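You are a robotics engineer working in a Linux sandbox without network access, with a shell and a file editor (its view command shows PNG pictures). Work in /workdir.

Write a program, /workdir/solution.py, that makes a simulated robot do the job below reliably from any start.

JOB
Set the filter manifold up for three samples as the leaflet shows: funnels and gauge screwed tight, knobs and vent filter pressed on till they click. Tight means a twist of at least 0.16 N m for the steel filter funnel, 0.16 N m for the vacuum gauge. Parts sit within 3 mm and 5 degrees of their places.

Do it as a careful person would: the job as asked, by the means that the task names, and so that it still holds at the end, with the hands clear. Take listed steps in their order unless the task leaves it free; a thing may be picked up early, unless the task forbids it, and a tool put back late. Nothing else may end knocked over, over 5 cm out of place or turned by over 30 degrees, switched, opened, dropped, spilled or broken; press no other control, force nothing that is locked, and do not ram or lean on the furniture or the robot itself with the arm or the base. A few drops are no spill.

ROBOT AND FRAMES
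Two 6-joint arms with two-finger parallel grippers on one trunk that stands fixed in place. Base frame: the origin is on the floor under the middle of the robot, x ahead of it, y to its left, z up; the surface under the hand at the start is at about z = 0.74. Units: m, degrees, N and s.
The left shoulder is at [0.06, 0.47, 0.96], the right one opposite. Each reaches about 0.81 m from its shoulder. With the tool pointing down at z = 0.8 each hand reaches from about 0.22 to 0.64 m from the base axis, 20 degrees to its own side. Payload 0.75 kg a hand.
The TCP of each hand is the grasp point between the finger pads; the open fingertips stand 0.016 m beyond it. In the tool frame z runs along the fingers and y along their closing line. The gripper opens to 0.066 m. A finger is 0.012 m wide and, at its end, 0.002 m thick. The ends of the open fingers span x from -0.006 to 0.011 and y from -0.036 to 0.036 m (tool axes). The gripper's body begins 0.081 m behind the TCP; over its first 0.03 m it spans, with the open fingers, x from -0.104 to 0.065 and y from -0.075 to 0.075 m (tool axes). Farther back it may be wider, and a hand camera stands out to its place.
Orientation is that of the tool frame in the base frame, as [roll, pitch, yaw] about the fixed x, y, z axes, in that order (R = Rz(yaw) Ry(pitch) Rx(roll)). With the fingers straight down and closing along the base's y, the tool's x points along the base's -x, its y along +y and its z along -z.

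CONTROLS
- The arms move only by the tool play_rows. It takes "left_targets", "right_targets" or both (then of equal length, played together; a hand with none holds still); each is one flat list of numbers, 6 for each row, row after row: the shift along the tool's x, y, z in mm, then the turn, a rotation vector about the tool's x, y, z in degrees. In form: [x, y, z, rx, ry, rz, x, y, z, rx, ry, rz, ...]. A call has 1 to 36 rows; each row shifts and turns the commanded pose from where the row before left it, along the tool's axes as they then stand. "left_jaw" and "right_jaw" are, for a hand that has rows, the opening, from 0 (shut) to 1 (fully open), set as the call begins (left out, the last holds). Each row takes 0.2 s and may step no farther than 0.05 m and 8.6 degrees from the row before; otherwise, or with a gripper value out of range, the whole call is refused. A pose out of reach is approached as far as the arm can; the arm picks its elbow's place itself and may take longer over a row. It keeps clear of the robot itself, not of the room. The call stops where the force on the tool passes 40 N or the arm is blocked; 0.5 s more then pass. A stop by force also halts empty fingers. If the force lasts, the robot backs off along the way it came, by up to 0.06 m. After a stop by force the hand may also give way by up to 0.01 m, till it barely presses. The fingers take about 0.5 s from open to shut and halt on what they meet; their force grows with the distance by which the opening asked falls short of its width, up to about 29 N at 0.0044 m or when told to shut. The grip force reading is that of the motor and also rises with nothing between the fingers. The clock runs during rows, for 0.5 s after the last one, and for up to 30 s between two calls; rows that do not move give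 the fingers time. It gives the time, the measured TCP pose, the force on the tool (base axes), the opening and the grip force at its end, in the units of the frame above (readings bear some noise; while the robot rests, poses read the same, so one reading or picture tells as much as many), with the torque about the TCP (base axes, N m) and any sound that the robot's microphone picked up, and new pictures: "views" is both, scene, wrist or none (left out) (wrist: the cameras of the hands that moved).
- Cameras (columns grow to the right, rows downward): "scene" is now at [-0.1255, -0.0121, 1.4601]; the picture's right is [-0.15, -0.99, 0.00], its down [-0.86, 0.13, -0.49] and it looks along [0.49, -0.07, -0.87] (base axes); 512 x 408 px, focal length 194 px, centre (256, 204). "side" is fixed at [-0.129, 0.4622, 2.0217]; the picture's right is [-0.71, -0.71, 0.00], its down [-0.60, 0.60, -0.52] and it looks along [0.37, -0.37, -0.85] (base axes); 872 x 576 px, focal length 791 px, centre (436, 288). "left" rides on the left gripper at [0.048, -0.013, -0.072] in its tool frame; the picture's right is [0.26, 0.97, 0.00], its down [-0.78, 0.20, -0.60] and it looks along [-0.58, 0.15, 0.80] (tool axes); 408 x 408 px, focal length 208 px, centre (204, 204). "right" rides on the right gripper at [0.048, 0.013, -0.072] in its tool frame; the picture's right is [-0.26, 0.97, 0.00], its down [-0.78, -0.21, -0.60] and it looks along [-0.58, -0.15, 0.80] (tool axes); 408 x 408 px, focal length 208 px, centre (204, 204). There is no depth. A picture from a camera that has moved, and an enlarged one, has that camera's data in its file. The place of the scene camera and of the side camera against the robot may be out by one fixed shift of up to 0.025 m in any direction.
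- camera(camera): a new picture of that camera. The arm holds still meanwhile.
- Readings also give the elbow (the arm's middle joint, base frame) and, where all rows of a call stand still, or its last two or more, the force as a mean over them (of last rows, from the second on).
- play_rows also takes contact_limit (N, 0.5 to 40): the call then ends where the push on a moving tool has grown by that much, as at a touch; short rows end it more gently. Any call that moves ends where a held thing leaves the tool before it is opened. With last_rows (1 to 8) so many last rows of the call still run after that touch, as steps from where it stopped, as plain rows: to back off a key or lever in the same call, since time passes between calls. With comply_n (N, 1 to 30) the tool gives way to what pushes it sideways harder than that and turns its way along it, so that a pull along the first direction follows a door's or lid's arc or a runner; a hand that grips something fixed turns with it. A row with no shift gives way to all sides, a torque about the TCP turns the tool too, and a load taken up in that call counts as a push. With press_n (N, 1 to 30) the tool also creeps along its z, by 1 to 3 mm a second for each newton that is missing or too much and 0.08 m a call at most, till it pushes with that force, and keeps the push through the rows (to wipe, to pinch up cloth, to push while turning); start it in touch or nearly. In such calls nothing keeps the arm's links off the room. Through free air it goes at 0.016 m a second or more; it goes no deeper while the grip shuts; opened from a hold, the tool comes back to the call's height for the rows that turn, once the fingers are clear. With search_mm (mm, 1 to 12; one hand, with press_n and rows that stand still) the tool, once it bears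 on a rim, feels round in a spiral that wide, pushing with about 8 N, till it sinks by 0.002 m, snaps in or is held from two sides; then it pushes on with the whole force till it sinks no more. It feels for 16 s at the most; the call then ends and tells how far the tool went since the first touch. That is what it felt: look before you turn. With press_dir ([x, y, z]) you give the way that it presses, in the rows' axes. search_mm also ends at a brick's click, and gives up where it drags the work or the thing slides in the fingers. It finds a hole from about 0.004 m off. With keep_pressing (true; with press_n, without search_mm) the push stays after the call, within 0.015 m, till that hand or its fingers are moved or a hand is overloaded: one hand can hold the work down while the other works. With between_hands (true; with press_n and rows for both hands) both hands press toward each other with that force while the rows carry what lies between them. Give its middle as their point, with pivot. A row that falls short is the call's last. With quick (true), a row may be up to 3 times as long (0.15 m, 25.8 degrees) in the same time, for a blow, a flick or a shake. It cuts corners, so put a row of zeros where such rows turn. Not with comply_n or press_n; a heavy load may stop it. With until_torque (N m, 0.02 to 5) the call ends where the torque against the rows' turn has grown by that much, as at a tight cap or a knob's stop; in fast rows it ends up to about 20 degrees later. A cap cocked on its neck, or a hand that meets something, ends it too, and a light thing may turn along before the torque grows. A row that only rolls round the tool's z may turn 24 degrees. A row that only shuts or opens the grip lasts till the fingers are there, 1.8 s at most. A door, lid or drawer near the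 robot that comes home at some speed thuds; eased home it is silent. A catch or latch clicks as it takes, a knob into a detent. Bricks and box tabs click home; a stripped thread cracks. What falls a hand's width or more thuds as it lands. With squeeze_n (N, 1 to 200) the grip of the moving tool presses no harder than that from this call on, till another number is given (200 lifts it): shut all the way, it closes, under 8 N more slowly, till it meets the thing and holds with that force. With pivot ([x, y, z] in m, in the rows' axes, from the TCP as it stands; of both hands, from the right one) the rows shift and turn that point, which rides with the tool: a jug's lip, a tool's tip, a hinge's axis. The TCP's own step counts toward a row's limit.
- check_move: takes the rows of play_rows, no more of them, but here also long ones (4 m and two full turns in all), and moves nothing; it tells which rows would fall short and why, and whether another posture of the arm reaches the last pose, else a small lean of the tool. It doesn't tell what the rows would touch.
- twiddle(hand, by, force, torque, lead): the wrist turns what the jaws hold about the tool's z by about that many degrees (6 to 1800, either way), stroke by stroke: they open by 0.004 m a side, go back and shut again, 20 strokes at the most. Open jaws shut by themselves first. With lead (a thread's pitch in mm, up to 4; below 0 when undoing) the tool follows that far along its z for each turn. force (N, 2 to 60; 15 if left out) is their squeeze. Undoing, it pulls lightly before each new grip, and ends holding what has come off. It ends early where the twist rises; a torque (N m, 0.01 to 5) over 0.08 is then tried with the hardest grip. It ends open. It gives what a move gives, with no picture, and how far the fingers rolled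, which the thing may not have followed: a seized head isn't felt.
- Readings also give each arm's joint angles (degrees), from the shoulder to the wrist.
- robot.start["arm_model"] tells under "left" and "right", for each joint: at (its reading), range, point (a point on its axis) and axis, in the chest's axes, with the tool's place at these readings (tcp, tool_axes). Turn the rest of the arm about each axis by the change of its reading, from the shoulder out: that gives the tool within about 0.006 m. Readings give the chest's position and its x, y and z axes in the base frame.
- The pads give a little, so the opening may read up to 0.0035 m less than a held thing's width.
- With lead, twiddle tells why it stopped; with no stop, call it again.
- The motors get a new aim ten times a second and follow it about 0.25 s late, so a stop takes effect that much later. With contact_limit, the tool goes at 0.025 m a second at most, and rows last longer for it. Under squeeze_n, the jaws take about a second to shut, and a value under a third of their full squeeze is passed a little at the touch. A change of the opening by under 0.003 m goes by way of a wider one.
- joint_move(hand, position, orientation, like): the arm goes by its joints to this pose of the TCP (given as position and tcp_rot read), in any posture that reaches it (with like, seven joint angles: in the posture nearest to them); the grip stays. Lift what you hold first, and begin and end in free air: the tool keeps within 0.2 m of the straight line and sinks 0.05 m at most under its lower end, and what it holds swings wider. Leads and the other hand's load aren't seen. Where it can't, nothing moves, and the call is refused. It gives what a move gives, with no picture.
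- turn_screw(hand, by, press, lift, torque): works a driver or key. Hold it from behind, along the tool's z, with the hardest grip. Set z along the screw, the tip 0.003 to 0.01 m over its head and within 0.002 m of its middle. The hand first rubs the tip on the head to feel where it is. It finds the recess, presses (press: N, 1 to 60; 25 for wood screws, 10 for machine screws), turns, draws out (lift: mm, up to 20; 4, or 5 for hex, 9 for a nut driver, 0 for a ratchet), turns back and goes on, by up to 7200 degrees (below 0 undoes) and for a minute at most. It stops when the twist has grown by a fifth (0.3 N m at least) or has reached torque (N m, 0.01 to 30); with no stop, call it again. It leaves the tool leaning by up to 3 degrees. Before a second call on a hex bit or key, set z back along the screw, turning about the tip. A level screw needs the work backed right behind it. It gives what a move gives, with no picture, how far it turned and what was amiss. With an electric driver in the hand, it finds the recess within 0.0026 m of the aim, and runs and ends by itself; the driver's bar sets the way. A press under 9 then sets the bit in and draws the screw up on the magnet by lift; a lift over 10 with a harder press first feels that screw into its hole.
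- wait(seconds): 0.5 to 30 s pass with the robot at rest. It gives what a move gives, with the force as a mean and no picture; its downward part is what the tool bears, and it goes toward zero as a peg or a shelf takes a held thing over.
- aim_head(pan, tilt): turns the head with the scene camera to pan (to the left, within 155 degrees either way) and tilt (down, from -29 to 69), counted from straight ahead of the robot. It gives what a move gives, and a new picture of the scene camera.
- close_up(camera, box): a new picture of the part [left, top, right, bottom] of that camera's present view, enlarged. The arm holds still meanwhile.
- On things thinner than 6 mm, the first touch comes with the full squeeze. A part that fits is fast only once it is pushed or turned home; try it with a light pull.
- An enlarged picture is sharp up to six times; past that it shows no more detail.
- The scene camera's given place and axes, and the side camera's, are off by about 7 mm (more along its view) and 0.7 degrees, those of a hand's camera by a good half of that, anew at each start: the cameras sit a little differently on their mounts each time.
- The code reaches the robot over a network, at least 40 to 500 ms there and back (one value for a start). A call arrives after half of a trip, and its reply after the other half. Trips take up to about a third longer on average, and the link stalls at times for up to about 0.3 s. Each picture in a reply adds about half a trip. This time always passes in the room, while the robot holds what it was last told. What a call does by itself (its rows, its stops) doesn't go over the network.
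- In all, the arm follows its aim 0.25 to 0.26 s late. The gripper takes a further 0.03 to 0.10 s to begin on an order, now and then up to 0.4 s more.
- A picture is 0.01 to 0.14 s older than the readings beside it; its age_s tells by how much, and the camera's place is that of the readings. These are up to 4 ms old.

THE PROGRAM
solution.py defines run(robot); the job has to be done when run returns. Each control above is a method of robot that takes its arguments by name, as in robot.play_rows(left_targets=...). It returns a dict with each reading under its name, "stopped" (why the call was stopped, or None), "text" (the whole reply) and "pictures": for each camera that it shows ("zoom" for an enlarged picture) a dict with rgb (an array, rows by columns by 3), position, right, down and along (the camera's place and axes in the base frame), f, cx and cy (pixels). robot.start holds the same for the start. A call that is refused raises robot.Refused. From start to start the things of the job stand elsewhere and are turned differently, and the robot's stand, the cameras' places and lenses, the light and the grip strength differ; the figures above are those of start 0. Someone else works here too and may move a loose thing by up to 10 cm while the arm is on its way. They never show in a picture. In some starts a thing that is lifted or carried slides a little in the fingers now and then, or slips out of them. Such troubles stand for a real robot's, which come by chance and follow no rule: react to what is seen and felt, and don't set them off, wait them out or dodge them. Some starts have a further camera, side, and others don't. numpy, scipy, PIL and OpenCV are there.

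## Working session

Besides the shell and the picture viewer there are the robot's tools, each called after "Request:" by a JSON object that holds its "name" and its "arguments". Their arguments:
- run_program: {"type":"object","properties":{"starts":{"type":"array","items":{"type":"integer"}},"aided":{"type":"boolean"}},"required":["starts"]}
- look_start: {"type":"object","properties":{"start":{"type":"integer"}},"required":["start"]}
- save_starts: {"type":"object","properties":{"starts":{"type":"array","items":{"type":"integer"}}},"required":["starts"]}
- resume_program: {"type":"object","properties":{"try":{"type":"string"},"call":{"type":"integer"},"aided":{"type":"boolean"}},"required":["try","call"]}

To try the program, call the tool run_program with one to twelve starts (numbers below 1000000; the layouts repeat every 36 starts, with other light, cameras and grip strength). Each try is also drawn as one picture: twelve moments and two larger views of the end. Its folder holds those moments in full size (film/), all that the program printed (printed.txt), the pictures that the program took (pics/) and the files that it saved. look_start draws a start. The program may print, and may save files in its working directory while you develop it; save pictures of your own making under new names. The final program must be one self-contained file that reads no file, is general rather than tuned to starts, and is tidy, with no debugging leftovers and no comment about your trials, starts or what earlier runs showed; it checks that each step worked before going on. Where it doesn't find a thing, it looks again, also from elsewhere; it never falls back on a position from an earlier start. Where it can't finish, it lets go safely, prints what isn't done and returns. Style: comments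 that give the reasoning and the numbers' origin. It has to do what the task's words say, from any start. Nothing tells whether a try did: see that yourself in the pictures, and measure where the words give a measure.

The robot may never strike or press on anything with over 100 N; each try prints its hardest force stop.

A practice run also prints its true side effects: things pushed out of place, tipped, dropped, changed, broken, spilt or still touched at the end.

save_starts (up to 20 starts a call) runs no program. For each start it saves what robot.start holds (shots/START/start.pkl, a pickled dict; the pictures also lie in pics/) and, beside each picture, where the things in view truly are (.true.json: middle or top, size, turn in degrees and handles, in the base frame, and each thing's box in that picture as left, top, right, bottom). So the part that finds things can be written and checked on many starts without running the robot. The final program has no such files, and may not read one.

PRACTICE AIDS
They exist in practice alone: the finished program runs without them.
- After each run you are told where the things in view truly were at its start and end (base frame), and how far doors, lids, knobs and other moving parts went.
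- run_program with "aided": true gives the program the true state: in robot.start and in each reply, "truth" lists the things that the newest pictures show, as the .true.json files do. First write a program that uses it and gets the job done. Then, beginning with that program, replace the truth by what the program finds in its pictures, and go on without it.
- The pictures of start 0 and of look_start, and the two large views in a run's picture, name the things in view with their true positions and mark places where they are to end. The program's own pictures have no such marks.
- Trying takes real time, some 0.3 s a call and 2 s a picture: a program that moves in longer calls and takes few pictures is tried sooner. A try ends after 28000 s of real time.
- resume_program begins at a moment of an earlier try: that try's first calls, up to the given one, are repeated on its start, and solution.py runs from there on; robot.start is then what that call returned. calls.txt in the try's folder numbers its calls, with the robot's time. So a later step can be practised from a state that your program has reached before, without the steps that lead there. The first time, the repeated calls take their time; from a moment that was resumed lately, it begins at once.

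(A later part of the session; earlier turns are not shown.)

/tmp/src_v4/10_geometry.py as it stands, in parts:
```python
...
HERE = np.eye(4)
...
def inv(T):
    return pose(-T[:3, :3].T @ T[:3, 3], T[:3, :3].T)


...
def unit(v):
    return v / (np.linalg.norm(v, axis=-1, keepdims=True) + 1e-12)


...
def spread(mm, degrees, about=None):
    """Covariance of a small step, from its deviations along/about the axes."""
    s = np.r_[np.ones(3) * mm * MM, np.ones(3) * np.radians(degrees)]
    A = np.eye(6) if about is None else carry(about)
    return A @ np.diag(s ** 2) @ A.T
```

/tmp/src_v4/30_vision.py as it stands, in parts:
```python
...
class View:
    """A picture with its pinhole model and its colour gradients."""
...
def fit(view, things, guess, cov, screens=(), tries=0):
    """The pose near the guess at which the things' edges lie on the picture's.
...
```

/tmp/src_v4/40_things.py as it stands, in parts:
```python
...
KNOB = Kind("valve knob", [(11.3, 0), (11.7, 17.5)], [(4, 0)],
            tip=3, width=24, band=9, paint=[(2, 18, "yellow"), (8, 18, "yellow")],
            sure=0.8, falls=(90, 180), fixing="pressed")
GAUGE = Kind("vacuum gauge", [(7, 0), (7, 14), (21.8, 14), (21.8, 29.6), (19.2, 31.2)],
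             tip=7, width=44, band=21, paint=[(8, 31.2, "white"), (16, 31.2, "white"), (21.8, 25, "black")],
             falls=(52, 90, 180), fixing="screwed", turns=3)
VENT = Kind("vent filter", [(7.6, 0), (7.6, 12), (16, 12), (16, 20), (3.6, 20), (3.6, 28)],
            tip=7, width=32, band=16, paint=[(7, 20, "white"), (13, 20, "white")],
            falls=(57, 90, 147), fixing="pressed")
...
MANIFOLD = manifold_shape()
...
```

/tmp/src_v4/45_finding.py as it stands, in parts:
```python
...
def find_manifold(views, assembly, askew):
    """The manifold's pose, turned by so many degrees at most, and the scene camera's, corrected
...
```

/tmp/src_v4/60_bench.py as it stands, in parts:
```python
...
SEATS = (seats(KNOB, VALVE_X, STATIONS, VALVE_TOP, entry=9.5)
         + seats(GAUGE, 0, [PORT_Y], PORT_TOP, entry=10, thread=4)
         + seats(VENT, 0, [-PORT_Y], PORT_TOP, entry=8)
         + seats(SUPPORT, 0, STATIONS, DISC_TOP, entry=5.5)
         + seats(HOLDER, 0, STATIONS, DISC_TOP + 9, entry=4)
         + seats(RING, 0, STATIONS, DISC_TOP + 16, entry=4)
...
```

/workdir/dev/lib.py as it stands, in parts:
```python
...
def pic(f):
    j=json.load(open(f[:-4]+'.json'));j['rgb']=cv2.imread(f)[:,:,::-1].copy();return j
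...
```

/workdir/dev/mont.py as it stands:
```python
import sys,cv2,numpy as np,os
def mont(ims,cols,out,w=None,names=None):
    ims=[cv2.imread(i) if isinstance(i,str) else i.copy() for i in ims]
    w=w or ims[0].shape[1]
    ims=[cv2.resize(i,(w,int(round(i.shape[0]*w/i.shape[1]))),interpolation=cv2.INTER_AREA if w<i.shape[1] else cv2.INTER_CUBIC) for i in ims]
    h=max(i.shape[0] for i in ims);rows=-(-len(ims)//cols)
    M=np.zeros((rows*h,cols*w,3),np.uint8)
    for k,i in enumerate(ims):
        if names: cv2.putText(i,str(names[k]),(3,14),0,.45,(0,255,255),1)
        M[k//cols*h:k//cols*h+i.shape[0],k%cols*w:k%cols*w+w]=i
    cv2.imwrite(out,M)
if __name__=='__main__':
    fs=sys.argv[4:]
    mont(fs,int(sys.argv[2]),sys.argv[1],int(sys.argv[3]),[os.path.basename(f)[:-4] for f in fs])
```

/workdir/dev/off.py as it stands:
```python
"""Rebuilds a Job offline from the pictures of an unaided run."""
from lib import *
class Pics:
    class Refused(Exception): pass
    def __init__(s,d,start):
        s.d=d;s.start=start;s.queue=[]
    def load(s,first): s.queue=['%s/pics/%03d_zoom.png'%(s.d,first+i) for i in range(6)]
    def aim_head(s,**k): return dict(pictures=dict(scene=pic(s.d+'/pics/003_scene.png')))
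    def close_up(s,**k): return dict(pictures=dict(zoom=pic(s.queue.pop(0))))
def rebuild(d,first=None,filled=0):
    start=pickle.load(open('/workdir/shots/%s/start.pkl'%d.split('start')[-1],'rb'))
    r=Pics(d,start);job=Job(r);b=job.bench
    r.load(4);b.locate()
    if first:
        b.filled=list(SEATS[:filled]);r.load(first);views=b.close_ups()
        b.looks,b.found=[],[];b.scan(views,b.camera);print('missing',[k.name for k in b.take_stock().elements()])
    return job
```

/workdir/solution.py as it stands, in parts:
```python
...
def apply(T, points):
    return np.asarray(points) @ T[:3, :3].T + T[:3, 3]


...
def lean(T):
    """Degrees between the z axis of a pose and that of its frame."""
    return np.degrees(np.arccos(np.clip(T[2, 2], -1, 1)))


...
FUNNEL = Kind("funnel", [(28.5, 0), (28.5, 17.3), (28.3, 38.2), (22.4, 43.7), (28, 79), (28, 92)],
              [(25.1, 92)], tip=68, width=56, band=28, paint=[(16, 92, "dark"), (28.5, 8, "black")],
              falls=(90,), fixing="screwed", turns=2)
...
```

```bash
cd /workdir/dev && cat > t90.py <<'EOF'
from lib import *
d='/workdir/runs/046_start2057'
fs=sorted(glob.glob(d+'/pics/*.png'),key=lambda f:int(os.path.basename(f).split('_')[0]))
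M,cam=find_manifold([View(pic(f)) for f in fs if 'zoom' in f][:6],[(MANIFOLD,HERE)],12)
hands=[f for f in fs if f.endswith(('left.png','right.png'))][-70:]
S=[s for s in SEATS if s.kind in(KNOB,GAUGE,VENT)]
K=[s for s in SEATS if s.kind is KNOB]
ims=[]
for j,f in enumerate(hands):
    v=View(pic(f));g=inv(v.told)@M;eye=inv(g)[:3,3]
    if abs(eye[0])>.15 or abs(eye[1])>.25 or eye[2]<.12: continue
    asm=[(MANIFOLD,HERE)]+[(s.kind.shape,s.pose) for s in S]
    m=fit(v,asm,g,spread(12,3,inv(g)),[],tries=120)
    if m.share<.33 or m.count<200: continue
    out=[]
    for s in K:
        scr=[(sh,m.T@T) for sh,T in asm if T is not s.pose];T=m.T@s.pose
        h=fit(v,[(s.kind.shape,HERE)],T,spread((.05,.05,3),.1),scr,tries=4)
        ray=unit(inv(T)[:3,3]-s.kind.middle)
        out.append('%+.1f(sh%.2f n%d view%.0f)'%((inv(T)@h.T)[2,3]*1e3,h.share,h.count,np.degrees(np.arccos(abs(ray[2])))))
    print(os.path.basename(f),np.round(eye,3),'%.2f'%m.share,' | '.join(out),flush=True)
EOF
timeout 400 python t90.py
```

```text
273_right.png [-0.012  0.073  0.191] 0.47 -0.0(sh0.96 n43 view16) | +0.0(sh0.00 n0 view23) | +0.0(sh0.00 n0 view47)
275_right.png [-0.011  0.073  0.174] 0.48 -0.2(sh0.92 n47 view18) | +0.0(sh0.00 n0 view25) | +0.0(sh0.00 n0 view50)
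283_right.png [-0.013  0.071  0.186] 0.53 -0.3(sh0.93 n43 view17) | +0.0(sh0.00 n0 view23) | +0.0(sh0.00 n0 view47)
316_right.png [-0.022  0.023  0.191] 0.34 +14.3(sh0.13 n3 view31) | +7.8(sh0.26 n9 view3) | -0.1(sh0.76 n26 view34)
346_right.png [-0.013  0.072  0.199] 0.45 -0.2(sh0.98 n43 view15) | +0.0(sh0.00 n0 view21) | +0.0(sh0.00 n0 view45)
348_right.png [-0.011  0.072  0.184] 0.47 -0.3(sh0.96 n45 view17) | +0.0(sh0.00 n0 view24) | +0.0(sh0.00 n0 view48)
357_right.png [-0.011  0.072  0.198] 0.53 -0.3(sh0.95 n42 view15) | +0.0(sh0.00 n0 view22) | +0.0(sh0.00 n0 view45)
366_right.png [-0.021  0.024  0.199] 0.33 +7.7(sh0.20 n5 view29) | +3.0(sh0.74 n23 view4) | -0.2(sh0.79 n30 view34)
368_right.png [-0.022  0.025  0.189] 0.38 -0.3(sh0.62 n10 view30) | +3.8(sh0.49 n28 view6) | +2.6(sh0.73 n33 view38)
375_right.png [-0.022  0.025  0.199] 0.54 -0.2(sh0.87 n13 view28) | -0.4(sh0.98 n44 view6) | -0.1(sh0.79 n30 view36)
385_right.png [ 0.007 -0.129  0.198] 0.42 -0.4(sh0.36 n9 view58) | +2.5(sh0.06 n2 view44) | -0.2(sh0.90 n37 view23)
387_right.png [ 0.009 -0.129  0.186] 0.39 -0.5(sh0.36 n9 view60) | +8.9(sh0.04 n2 view47) | -0.4(sh0.89 n39 view25)
395_right.png [ 0.008 -0.129  0.194] 0.49 -0.3(sh0.84 n21 view58) | -0.3(sh0.36 n12 view45) | -0.2(sh0.91 n39 view24)
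420_right.png [-0.026  0.117  0.271] 0.58 -0.1(sh0.95 n20 view3) | +0.0(sh0.86 n32 view26) | +0.3(sh0.87 n20 view42)
423_right.png [-0.024  0.118  0.261] 0.57 +0.0(sh0.91 n21 view4) | +0.2(sh0.89 n34 view27) | +0.0(sh0.00 n0 view44)
451_right.png [0.045 0.151 0.253] 0.52 -0.5(sh0.77 n24 view25) | -0.5(sh0.54 n14 view39) | -0.4(sh0.90 n19 view51)
477_right.png [-0.022 -0.014  0.269] 0.36 -0.0(sh0.92 n33 view29) | -0.1(sh1.00 n31 view8) | +0.5(sh0.87 n13 view17)
508_right.png [0.003 0.055 0.256] 0.38 +0.0(sh0.00 n0 view15) | -0.4(sh0.94 n30 view16) | +0.4(sh0.86 n31 view36)
536_right.png [ 0.006 -0.131  0.266] 0.34 -0.2(sh0.90 n19 view48) | +2.8(sh0.08 n2 view35) | +0.2(sh0.90 n36 view17)
568_right.png [-0.012 -0.052  0.255] 0.45 +0.0(sh0.00 n0 view37) | +0.0(sh0.00 n0 view17) | -0.3(sh0.81 n34 view10)
577_right.png [-0.021  0.119  0.274] 0.45 -0.1(sh0.95 n20 view4) | +0.1(sh0.84 n31 view26) | +0.3(sh0.84 n16 view42)
579_right.png [-0.022  0.119  0.256] 0.46 -0.0(sh0.91 n21 view4) | +0.1(sh0.82 n31 view28) | +0.0(sh0.00 n0 view45)
588_right.png [-0.021  0.119  0.277] 0.45 +0.2(sh0.96 n23 view4) | +0.2(sh0.89 n32 view26) | +0.6(sh0.84 n16 view42)
596_right.png [-0.021  0.024  0.274] 0.35 -0.4(sh0.93 n14 view20) | +0.1(sh0.95 n20 view4) | +0.3(sh0.89 n33 view26)
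```

```bash
cd /workdir/dev && cat > t91.py <<'EOF'
from lib import *
def check(a):
    n,which=a
    d='/workdir/runs/046_start%d'%n
    kind=FUNNEL if which=='f' else VENT
    fs=sorted(glob.glob(d+'/pics/*.png'),key=lambda f:int(os.path.basename(f).split('_')[0]))
    M,cam=find_manifold([View(pic(f)) for f in fs if 'zoom' in f][:6],[(MANIFOLD,HERE)],12)
    hands=[f for f in fs if f.endswith(('left.png','right.png'))][-(30 if which=='f' else 60):]
    S=[s for s in SEATS if s.kind in(KNOB,GAUGE,VENT)]
    s=[s for s in SEATS if s.kind is kind][0]
    if which=='f': S.append(s)
    lines=[]
    for f in hands:
        v=View(pic(f));g=inv(v.told)@M;eye=inv(g)[:3,3]
        if abs(eye[0])>.2 or abs(eye[1])>.35 or eye[2]<.1: continue
        asm=[(MANIFOLD,HERE)]+[(q.kind.shape,q.pose) for q in S]
        m=fit(v,asm,g,spread(12,3,inv(g)),[],tries=120)
        if m.share<.33 or m.count<150: continue
        scr=[(sh,m.T@T) for sh,T in asm if T is not s.pose];T=m.T@s.pose
        p=fit(v,[(s.kind.shape,HERE)],T,spread(2,3),scr,tries=12)
        if p.share<.5 or p.count<15: continue
        e=(apply(inv(T)@p.T,s.kind.middle)-s.kind.middle)*1e3
        h=fit(v,[(s.kind.shape,HERE)],T,spread((.05,.05,3),.1),scr,tries=4)
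        ray=unit(inv(T)[:3,3]-s.kind.middle)
        lines.append('  %s across %.1f height %+.1f lean %.0f (sh%.2f n%d view%.0f)'%(os.path.basename(f),norm(np.cross(e,ray)),(inv(T)@h.T)[2,3]*1e3,lean(inv(T)@p.T),p.share,p.count,np.degrees(np.arccos(abs(ray[2])))))
    print(n,kind.name,'\n'+'\n'.join(lines),flush=True)
if __name__=='__main__':
    from multiprocessing import Pool
    Pool(2).map(check,[(2049,'f'),(2050,'f'),(2052,'f'),(2060,'v')],1)
EOF
timeout 450 python t91.py; cmp /workdir/solution.py /workdir/runs/046_start2057/solution.py && echo "solution = tested file"
```

```text
2049 funnel 
  526_right.png across 3.9 height -0.8 lean 9 (sh0.87 n48 view19)
2050 funnel 
  479_right.png across 0.5 height +0.2 lean 1 (sh0.56 n63 view19)
  490_left.png across 0.4 height -0.1 lean 2 (sh0.60 n111 view81)
  557_right.png across 0.6 height -0.0 lean 1 (sh0.81 n58 view83)
  559_right.png across 0.9 height -0.0 lean 1 (sh0.78 n18 view88)
2052 funnel 
  467_left.png across 0.2 height -0.1 lean 0 (sh0.66 n101 view72)
  512_right.png across 5.8 height +1.0 lean 9 (sh0.51 n29 view20)
2060 vent filter 
  429_left.png across 5.4 height +0.1 lean 16 (sh0.53 n23 view77)
  477_right.png across 0.3 height +0.2 lean 1 (sh0.50 n27 view60)
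solution = tested file
```

```bash
cd /workdir/dev && cat > t92.py <<'EOF'
from lib import *
def sheet(n,k,out):
    d='/workdir/runs/046_start%d'%n
    fs=sorted(glob.glob(d+'/pics/*.png'),key=lambda f:int(os.path.basename(f).split('_')[0]))[-k:]
    ims=[]
    for f in fs:
        im=cv2.resize(cv2.imread(f),(260,260));cv2.putText(im,os.path.basename(f)[:-4],(3,16),0,.5,(0,255,255),2);ims.append(im)
    cv2.imwrite(out,np.vstack([np.hstack(ims[i:i+7]) for i in range(0,k,7)]))
sheet(2049,35,'/tmp/c.png')
EOF
python t92.py; grep -n "def inspect\|def seated\|def check\|def verify\|def survey" -A22 /workdir/solution.py | head -120
```

```text
1566:    def inspect(self, arm, seat):
1567-        """Counts a seat as done if its part is seen within the task's 3 mm and 5 degrees."""
1568-        bench, kind = self.bench, seat.kind
1569-        if not bench.unchecked:
1570-            raise Trouble(f"the {kind.name} is not seen on its seat")
1571-        off = inv(bench.place(seat)) @ bench.unchecked.pose
1572-        if norm(apply(off, kind.middle) - kind.middle) > 3 * MM or lean(off) > 5:
1573-            raise Trouble(f"the {kind.name} does not sit right")
1574-        if kind.fixing == "pressed" and arm.click == "pop":
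1575-            raise Trouble(f"the {kind.name} has popped loose")
1576-        bench.loose.remove(bench.unchecked)
1577-        bench.filled.append(seat)
1578-        bench.unchecked = None
1579-
1580-    # ---- Getting about
1581-
1582-    def travel(self, arm, goal, opening=None):
1583-        other = self.left if arm is self.right else self.right
1584-        # Only one arm at a time may be swung toward the middle.
1585-        if other.q[0] * other.sign < -12 and goal[0] * arm.sign < -12:
1586-            self.park(other)
1587-        arm.follow(route(arm, goal, opening or 0, self.bench.posts(), self.bench.edge), opening=opening)
1588-
--
1618:    def survey(self, seat, attempt):
1619-        """After a setback anything may have moved: searches the table and the seat anew."""
1620-        bench, kind = self.bench, seat.kind
1621-        views = bench.close_ups()
1622-        bench.follow_manifold(views)
1623-        expected, bench.unchecked = bool(bench.unchecked), None
1624-        # From afar, a part on the seat looks like one on the table behind it; a hand must tell which.
1625-        bench.scan_anew(views, [(kind.shape, bench.place(seat))])
1626-        if kind in bench.take_stock() or expected:
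1627-            _, arm, tilt, yaw = cheapest(self.puts(seat))
1628-            above = raised(bench.place(seat), seat.entry + kind.height - kind.tip + 0.02)
1629-            self.travel(arm, arm.joints(tool_for(above, yaw, grip_pose(kind, tilt))), open_for(kind))
1630-            self.sight_seat(arm, seat, expected)
1631-            if not bench.unchecked:
1632-                bench.scan_anew(views)
1633-        self.sweep(aside=(-0.09, 0, 0.09)[attempt % 3])
1634-        bench.find_fallen()
1635-
1636-    def sweep(self, aside=0):
1637-        """Looks with the hands for what the scene camera doesn't show, first under the plate's edge.
1638-        From 21 cm up, these pictures overlap and cover the arms' reach."""
1639-        near, far = product([0.26], (-0.68, -0.38, -0.1, 0.2)), product([0.46], (0.15, -0.25, -0.65))
1640-        for x, y in (*near, *far):
```

View /tmp/c.png

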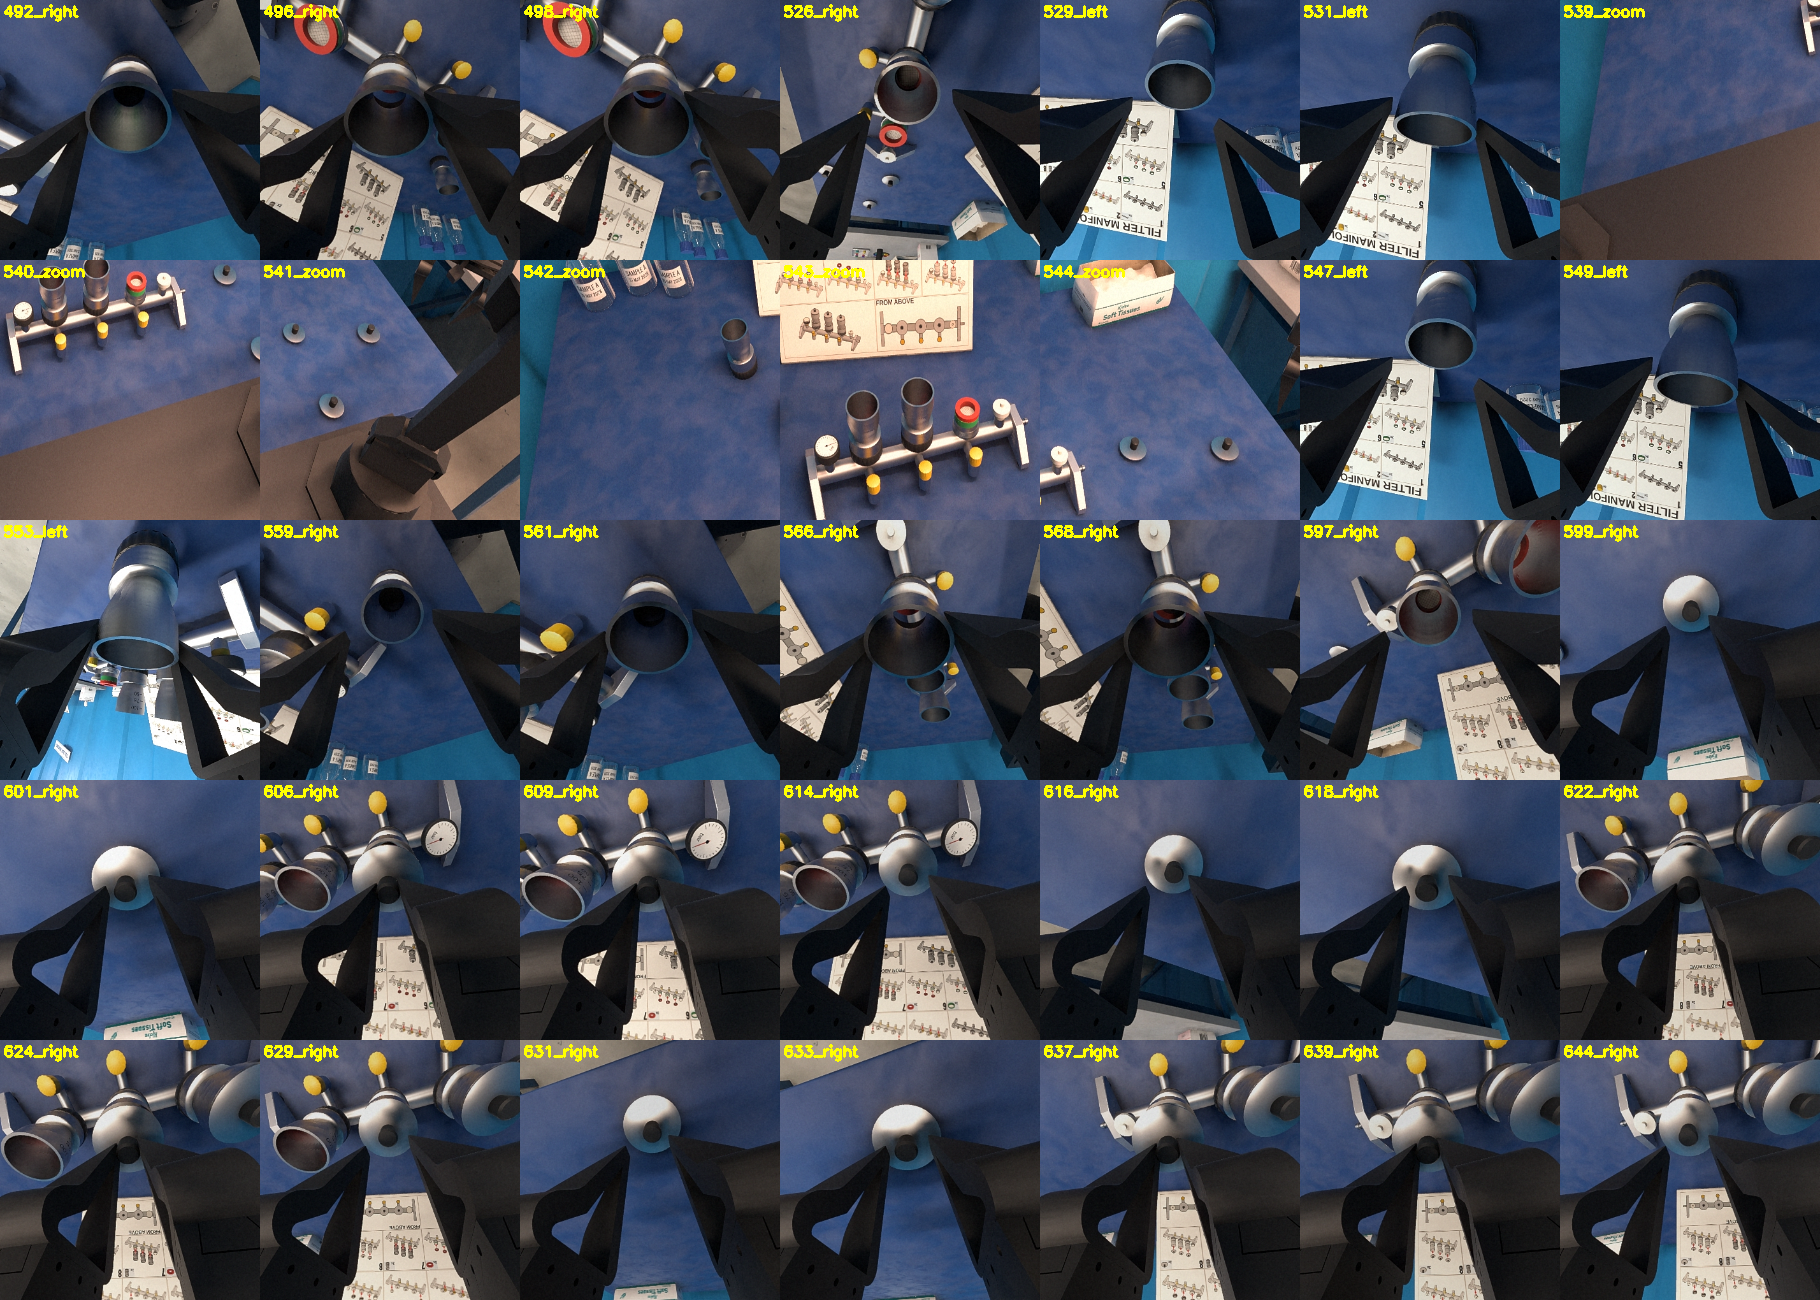

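```bash
cd /workdir/dev && cat > t93.py <<'EOF'
from lib import *
def check(a):
    n,which=a
    d='/workdir/runs/046_start%d'%n
    fs=sorted(glob.glob(d+'/pics/*.png'),key=lambda f:int(os.path.basename(f).split('_')[0]))
    M,cam=find_manifold([View(pic(f)) for f in fs if 'zoom' in f][:6],[(MANIFOLD,HERE)],12)
    F=[s for s in SEATS if s.kind is FUNNEL]
    S=[s for s in SEATS if s.kind in(KNOB,GAUGE,VENT)]
    if which=='f':
        use=[f for f in fs if os.path.basename(f).split('_')[0] in('543','622','624','629')];S+=F[:2];s=F[0]
    else:
        use=[f for f in fs if f.endswith(('left.png','right.png'))][-3:];S+=F;s=[q for q in S if q.kind is VENT][0]
    lines=[]
    for f in use:
        v=View(pic(f));g=inv(v.told)@M
        asm=[(MANIFOLD,HERE)]+[(q.kind.shape,q.pose) for q in S]
        m=fit(v,asm,g,spread(12,3,inv(g)),[],tries=120)
        scr=[(sh,m.T@T) for sh,T in asm if T is not s.pose];T=m.T@s.pose
        p=fit(v,[(s.kind.shape,HERE)],T,spread(2,3),scr,tries=12)
        e=(apply(inv(T)@p.T,s.kind.middle)-s.kind.middle)*1e3
        h=fit(v,[(s.kind.shape,HERE)],T,spread((.05,.05,3),.1),scr,tries=4)
        ray=unit(inv(T)[:3,3]-s.kind.middle)
        lines.append('  %s whole %.2f across %.1f height %+.1f lean %.1f (sh%.2f n%d)'%(os.path.basename(f),m.share,norm(np.cross(e,ray)),(inv(T)@h.T)[2,3]*1e3,lean(inv(T)@p.T),p.share,p.count))
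    print(n,s.kind.name,'\n'+'\n'.join(lines),flush=True)
if __name__=='__main__':
    from multiprocessing import Pool
    Pool(2).map(check,[(2049,'f'),(2060,'v')],1)
EOF
timeout 300 python t93.py
```

```text
2060 vent filter 
  663_right.png whole 0.22 across 0.9 height +1.7 lean 1.7 (sh0.08 n4)
  665_right.png whole 0.36 across 6.4 height +1.5 lean 5.4 (sh0.20 n10)
  675_right.png whole 0.45 across 7.7 height -1.6 lean 5.8 (sh0.14 n7)
2049 funnel 
  543_zoom.png whole 0.73 across 0.2 height +0.0 lean 0.3 (sh0.70 n238)
  622_right.png whole 0.40 across 0.6 height -0.8 lean 0.6 (sh0.50 n114)
  624_right.png whole 0.38 across 0.1 height -0.6 lean 1.4 (sh0.46 n106)
  629_right.png whole 0.38 across 0.9 height -0.8 lean 1.0 (sh0.47 n109)
```

```bash
cd /workdir/dev && cat > t94.py <<'EOF'
from lib import *
d='/workdir/runs/046_start2060'
fs=sorted(glob.glob(d+'/pics/*.png'),key=lambda f:int(os.path.basename(f).split('_')[0]))
M,cam=find_manifold([View(pic(f)) for f in fs if 'zoom' in f][:6],[(MANIFOLD,HERE)],12)
s=[q for q in SEATS if q.kind is VENT][0]
ims=[]
for f in fs:
    if int(os.path.basename(f).split('_')[0])<150: continue
    P=pic(f);v=View(P);g=inv(v.told)@M
    c=apply(g@s.pose,s.kind.middle)
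    if c[2]<.03: continue
    u,w=P['cx']+P['f']*c[0]/c[2],P['cy']+P['f']*c[1]/c[2]
    im=cv2.imread(f);H,W=im.shape[:2]
    if not(20<u<W-20 and 20<w<H-20) or P['f']/c[2]<750: continue
    r=int(.055*P['f']/c[2])
    cr=cv2.resize(cv2.getRectSubPix(im,(2*r,2*r),(float(u),float(w))),(300,300),interpolation=cv2.INTER_CUBIC)
    cv2.putText(cr,os.path.basename(f)[:-4],(3,16),0,.55,(0,255,255),2);ims.append(cr)
ims=ims[-18:]
while len(ims)%6: ims.append(np.zeros_like(ims[0]))
cv2.imwrite('/tmp/d.png',np.vstack([np.hstack(ims[i:i+6]) for i in range(0,len(ims),6)]))
EOF
timeout 300 python t94.py
```

```text
(no output)
```

View /tmp/d.png

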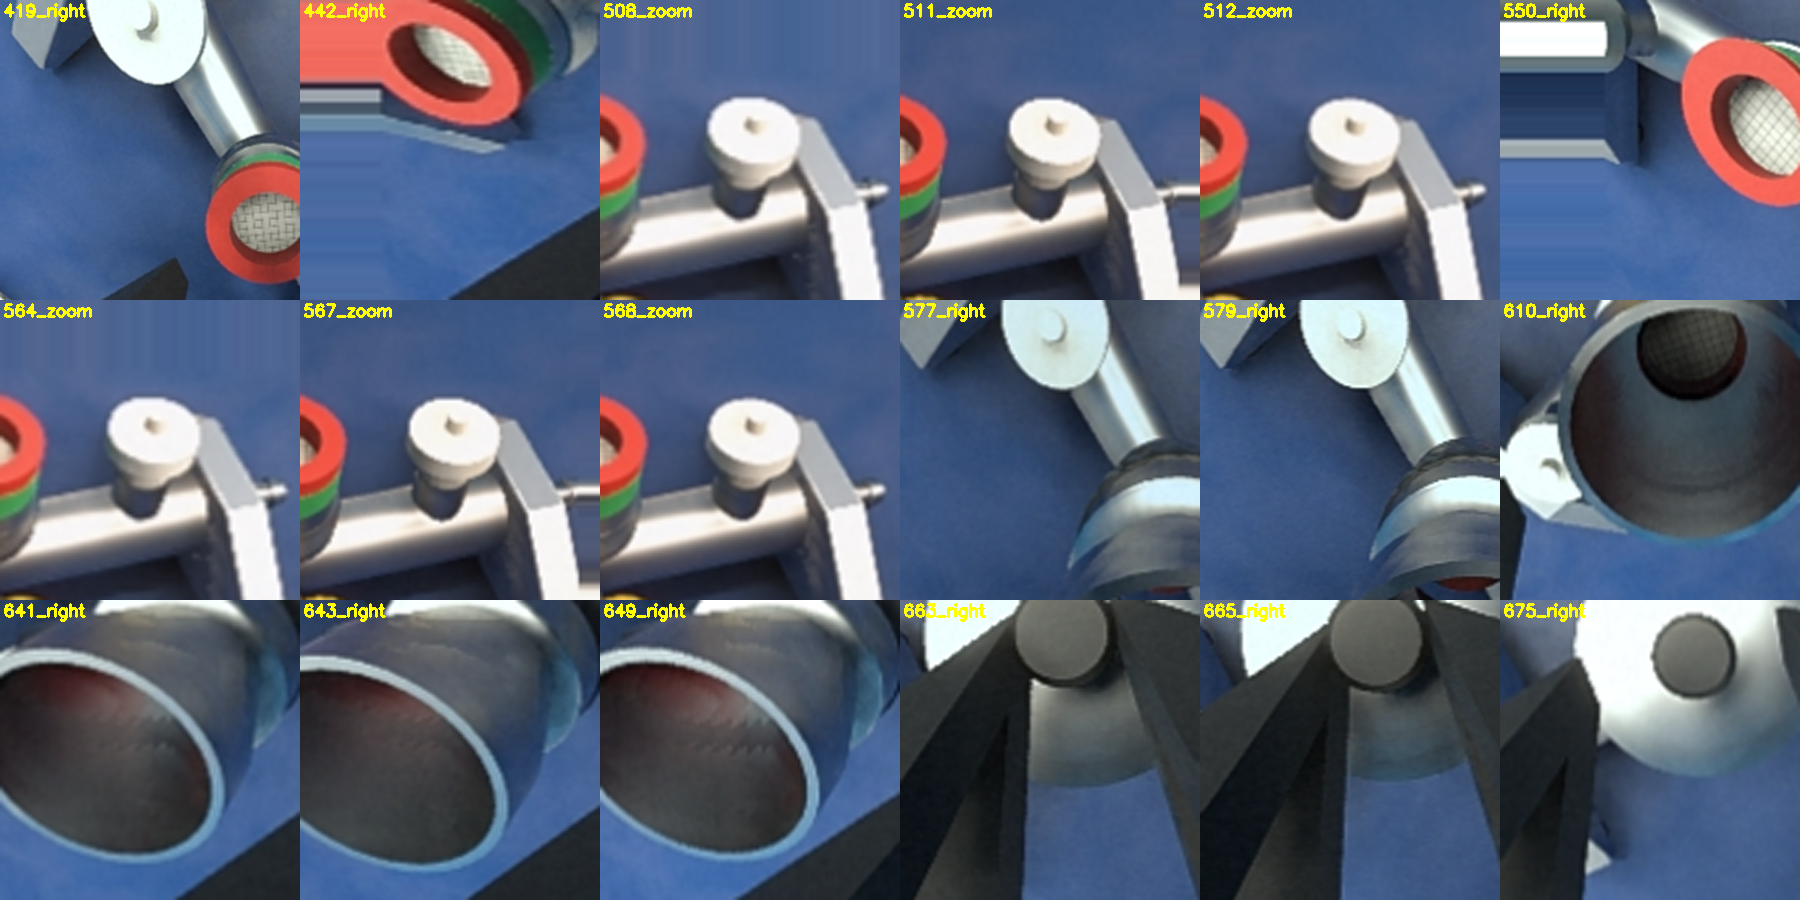

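```bash
cd /workdir/dev && sed -e "s/use=\[f for f in fs if f.endswith(('left.png','right.png'))\]\[-3:\];S+=F;/use=[f for f in fs if os.path.basename(f).split('_')[0] in('511','567','577','579')];S+=F[:1];/" -e "s/\[(2049,'f'),(2060,'v')\]/[(2060,'v')]/" t93.py > t95.py && timeout 300 python t95.py
```

```text
2060 vent filter 
  511_zoom.png whole 0.73 across 0.2 height -0.1 lean 1.2 (sh0.65 n53)
  567_zoom.png whole 0.71 across 0.2 height -0.1 lean 1.3 (sh0.67 n54)
  577_right.png whole 0.34 across 0.1 height +0.6 lean 2.3 (sh0.74 n51)
  579_right.png whole 0.27 across 0.0 height +0.3 lean 1.5 (sh0.81 n55)
```

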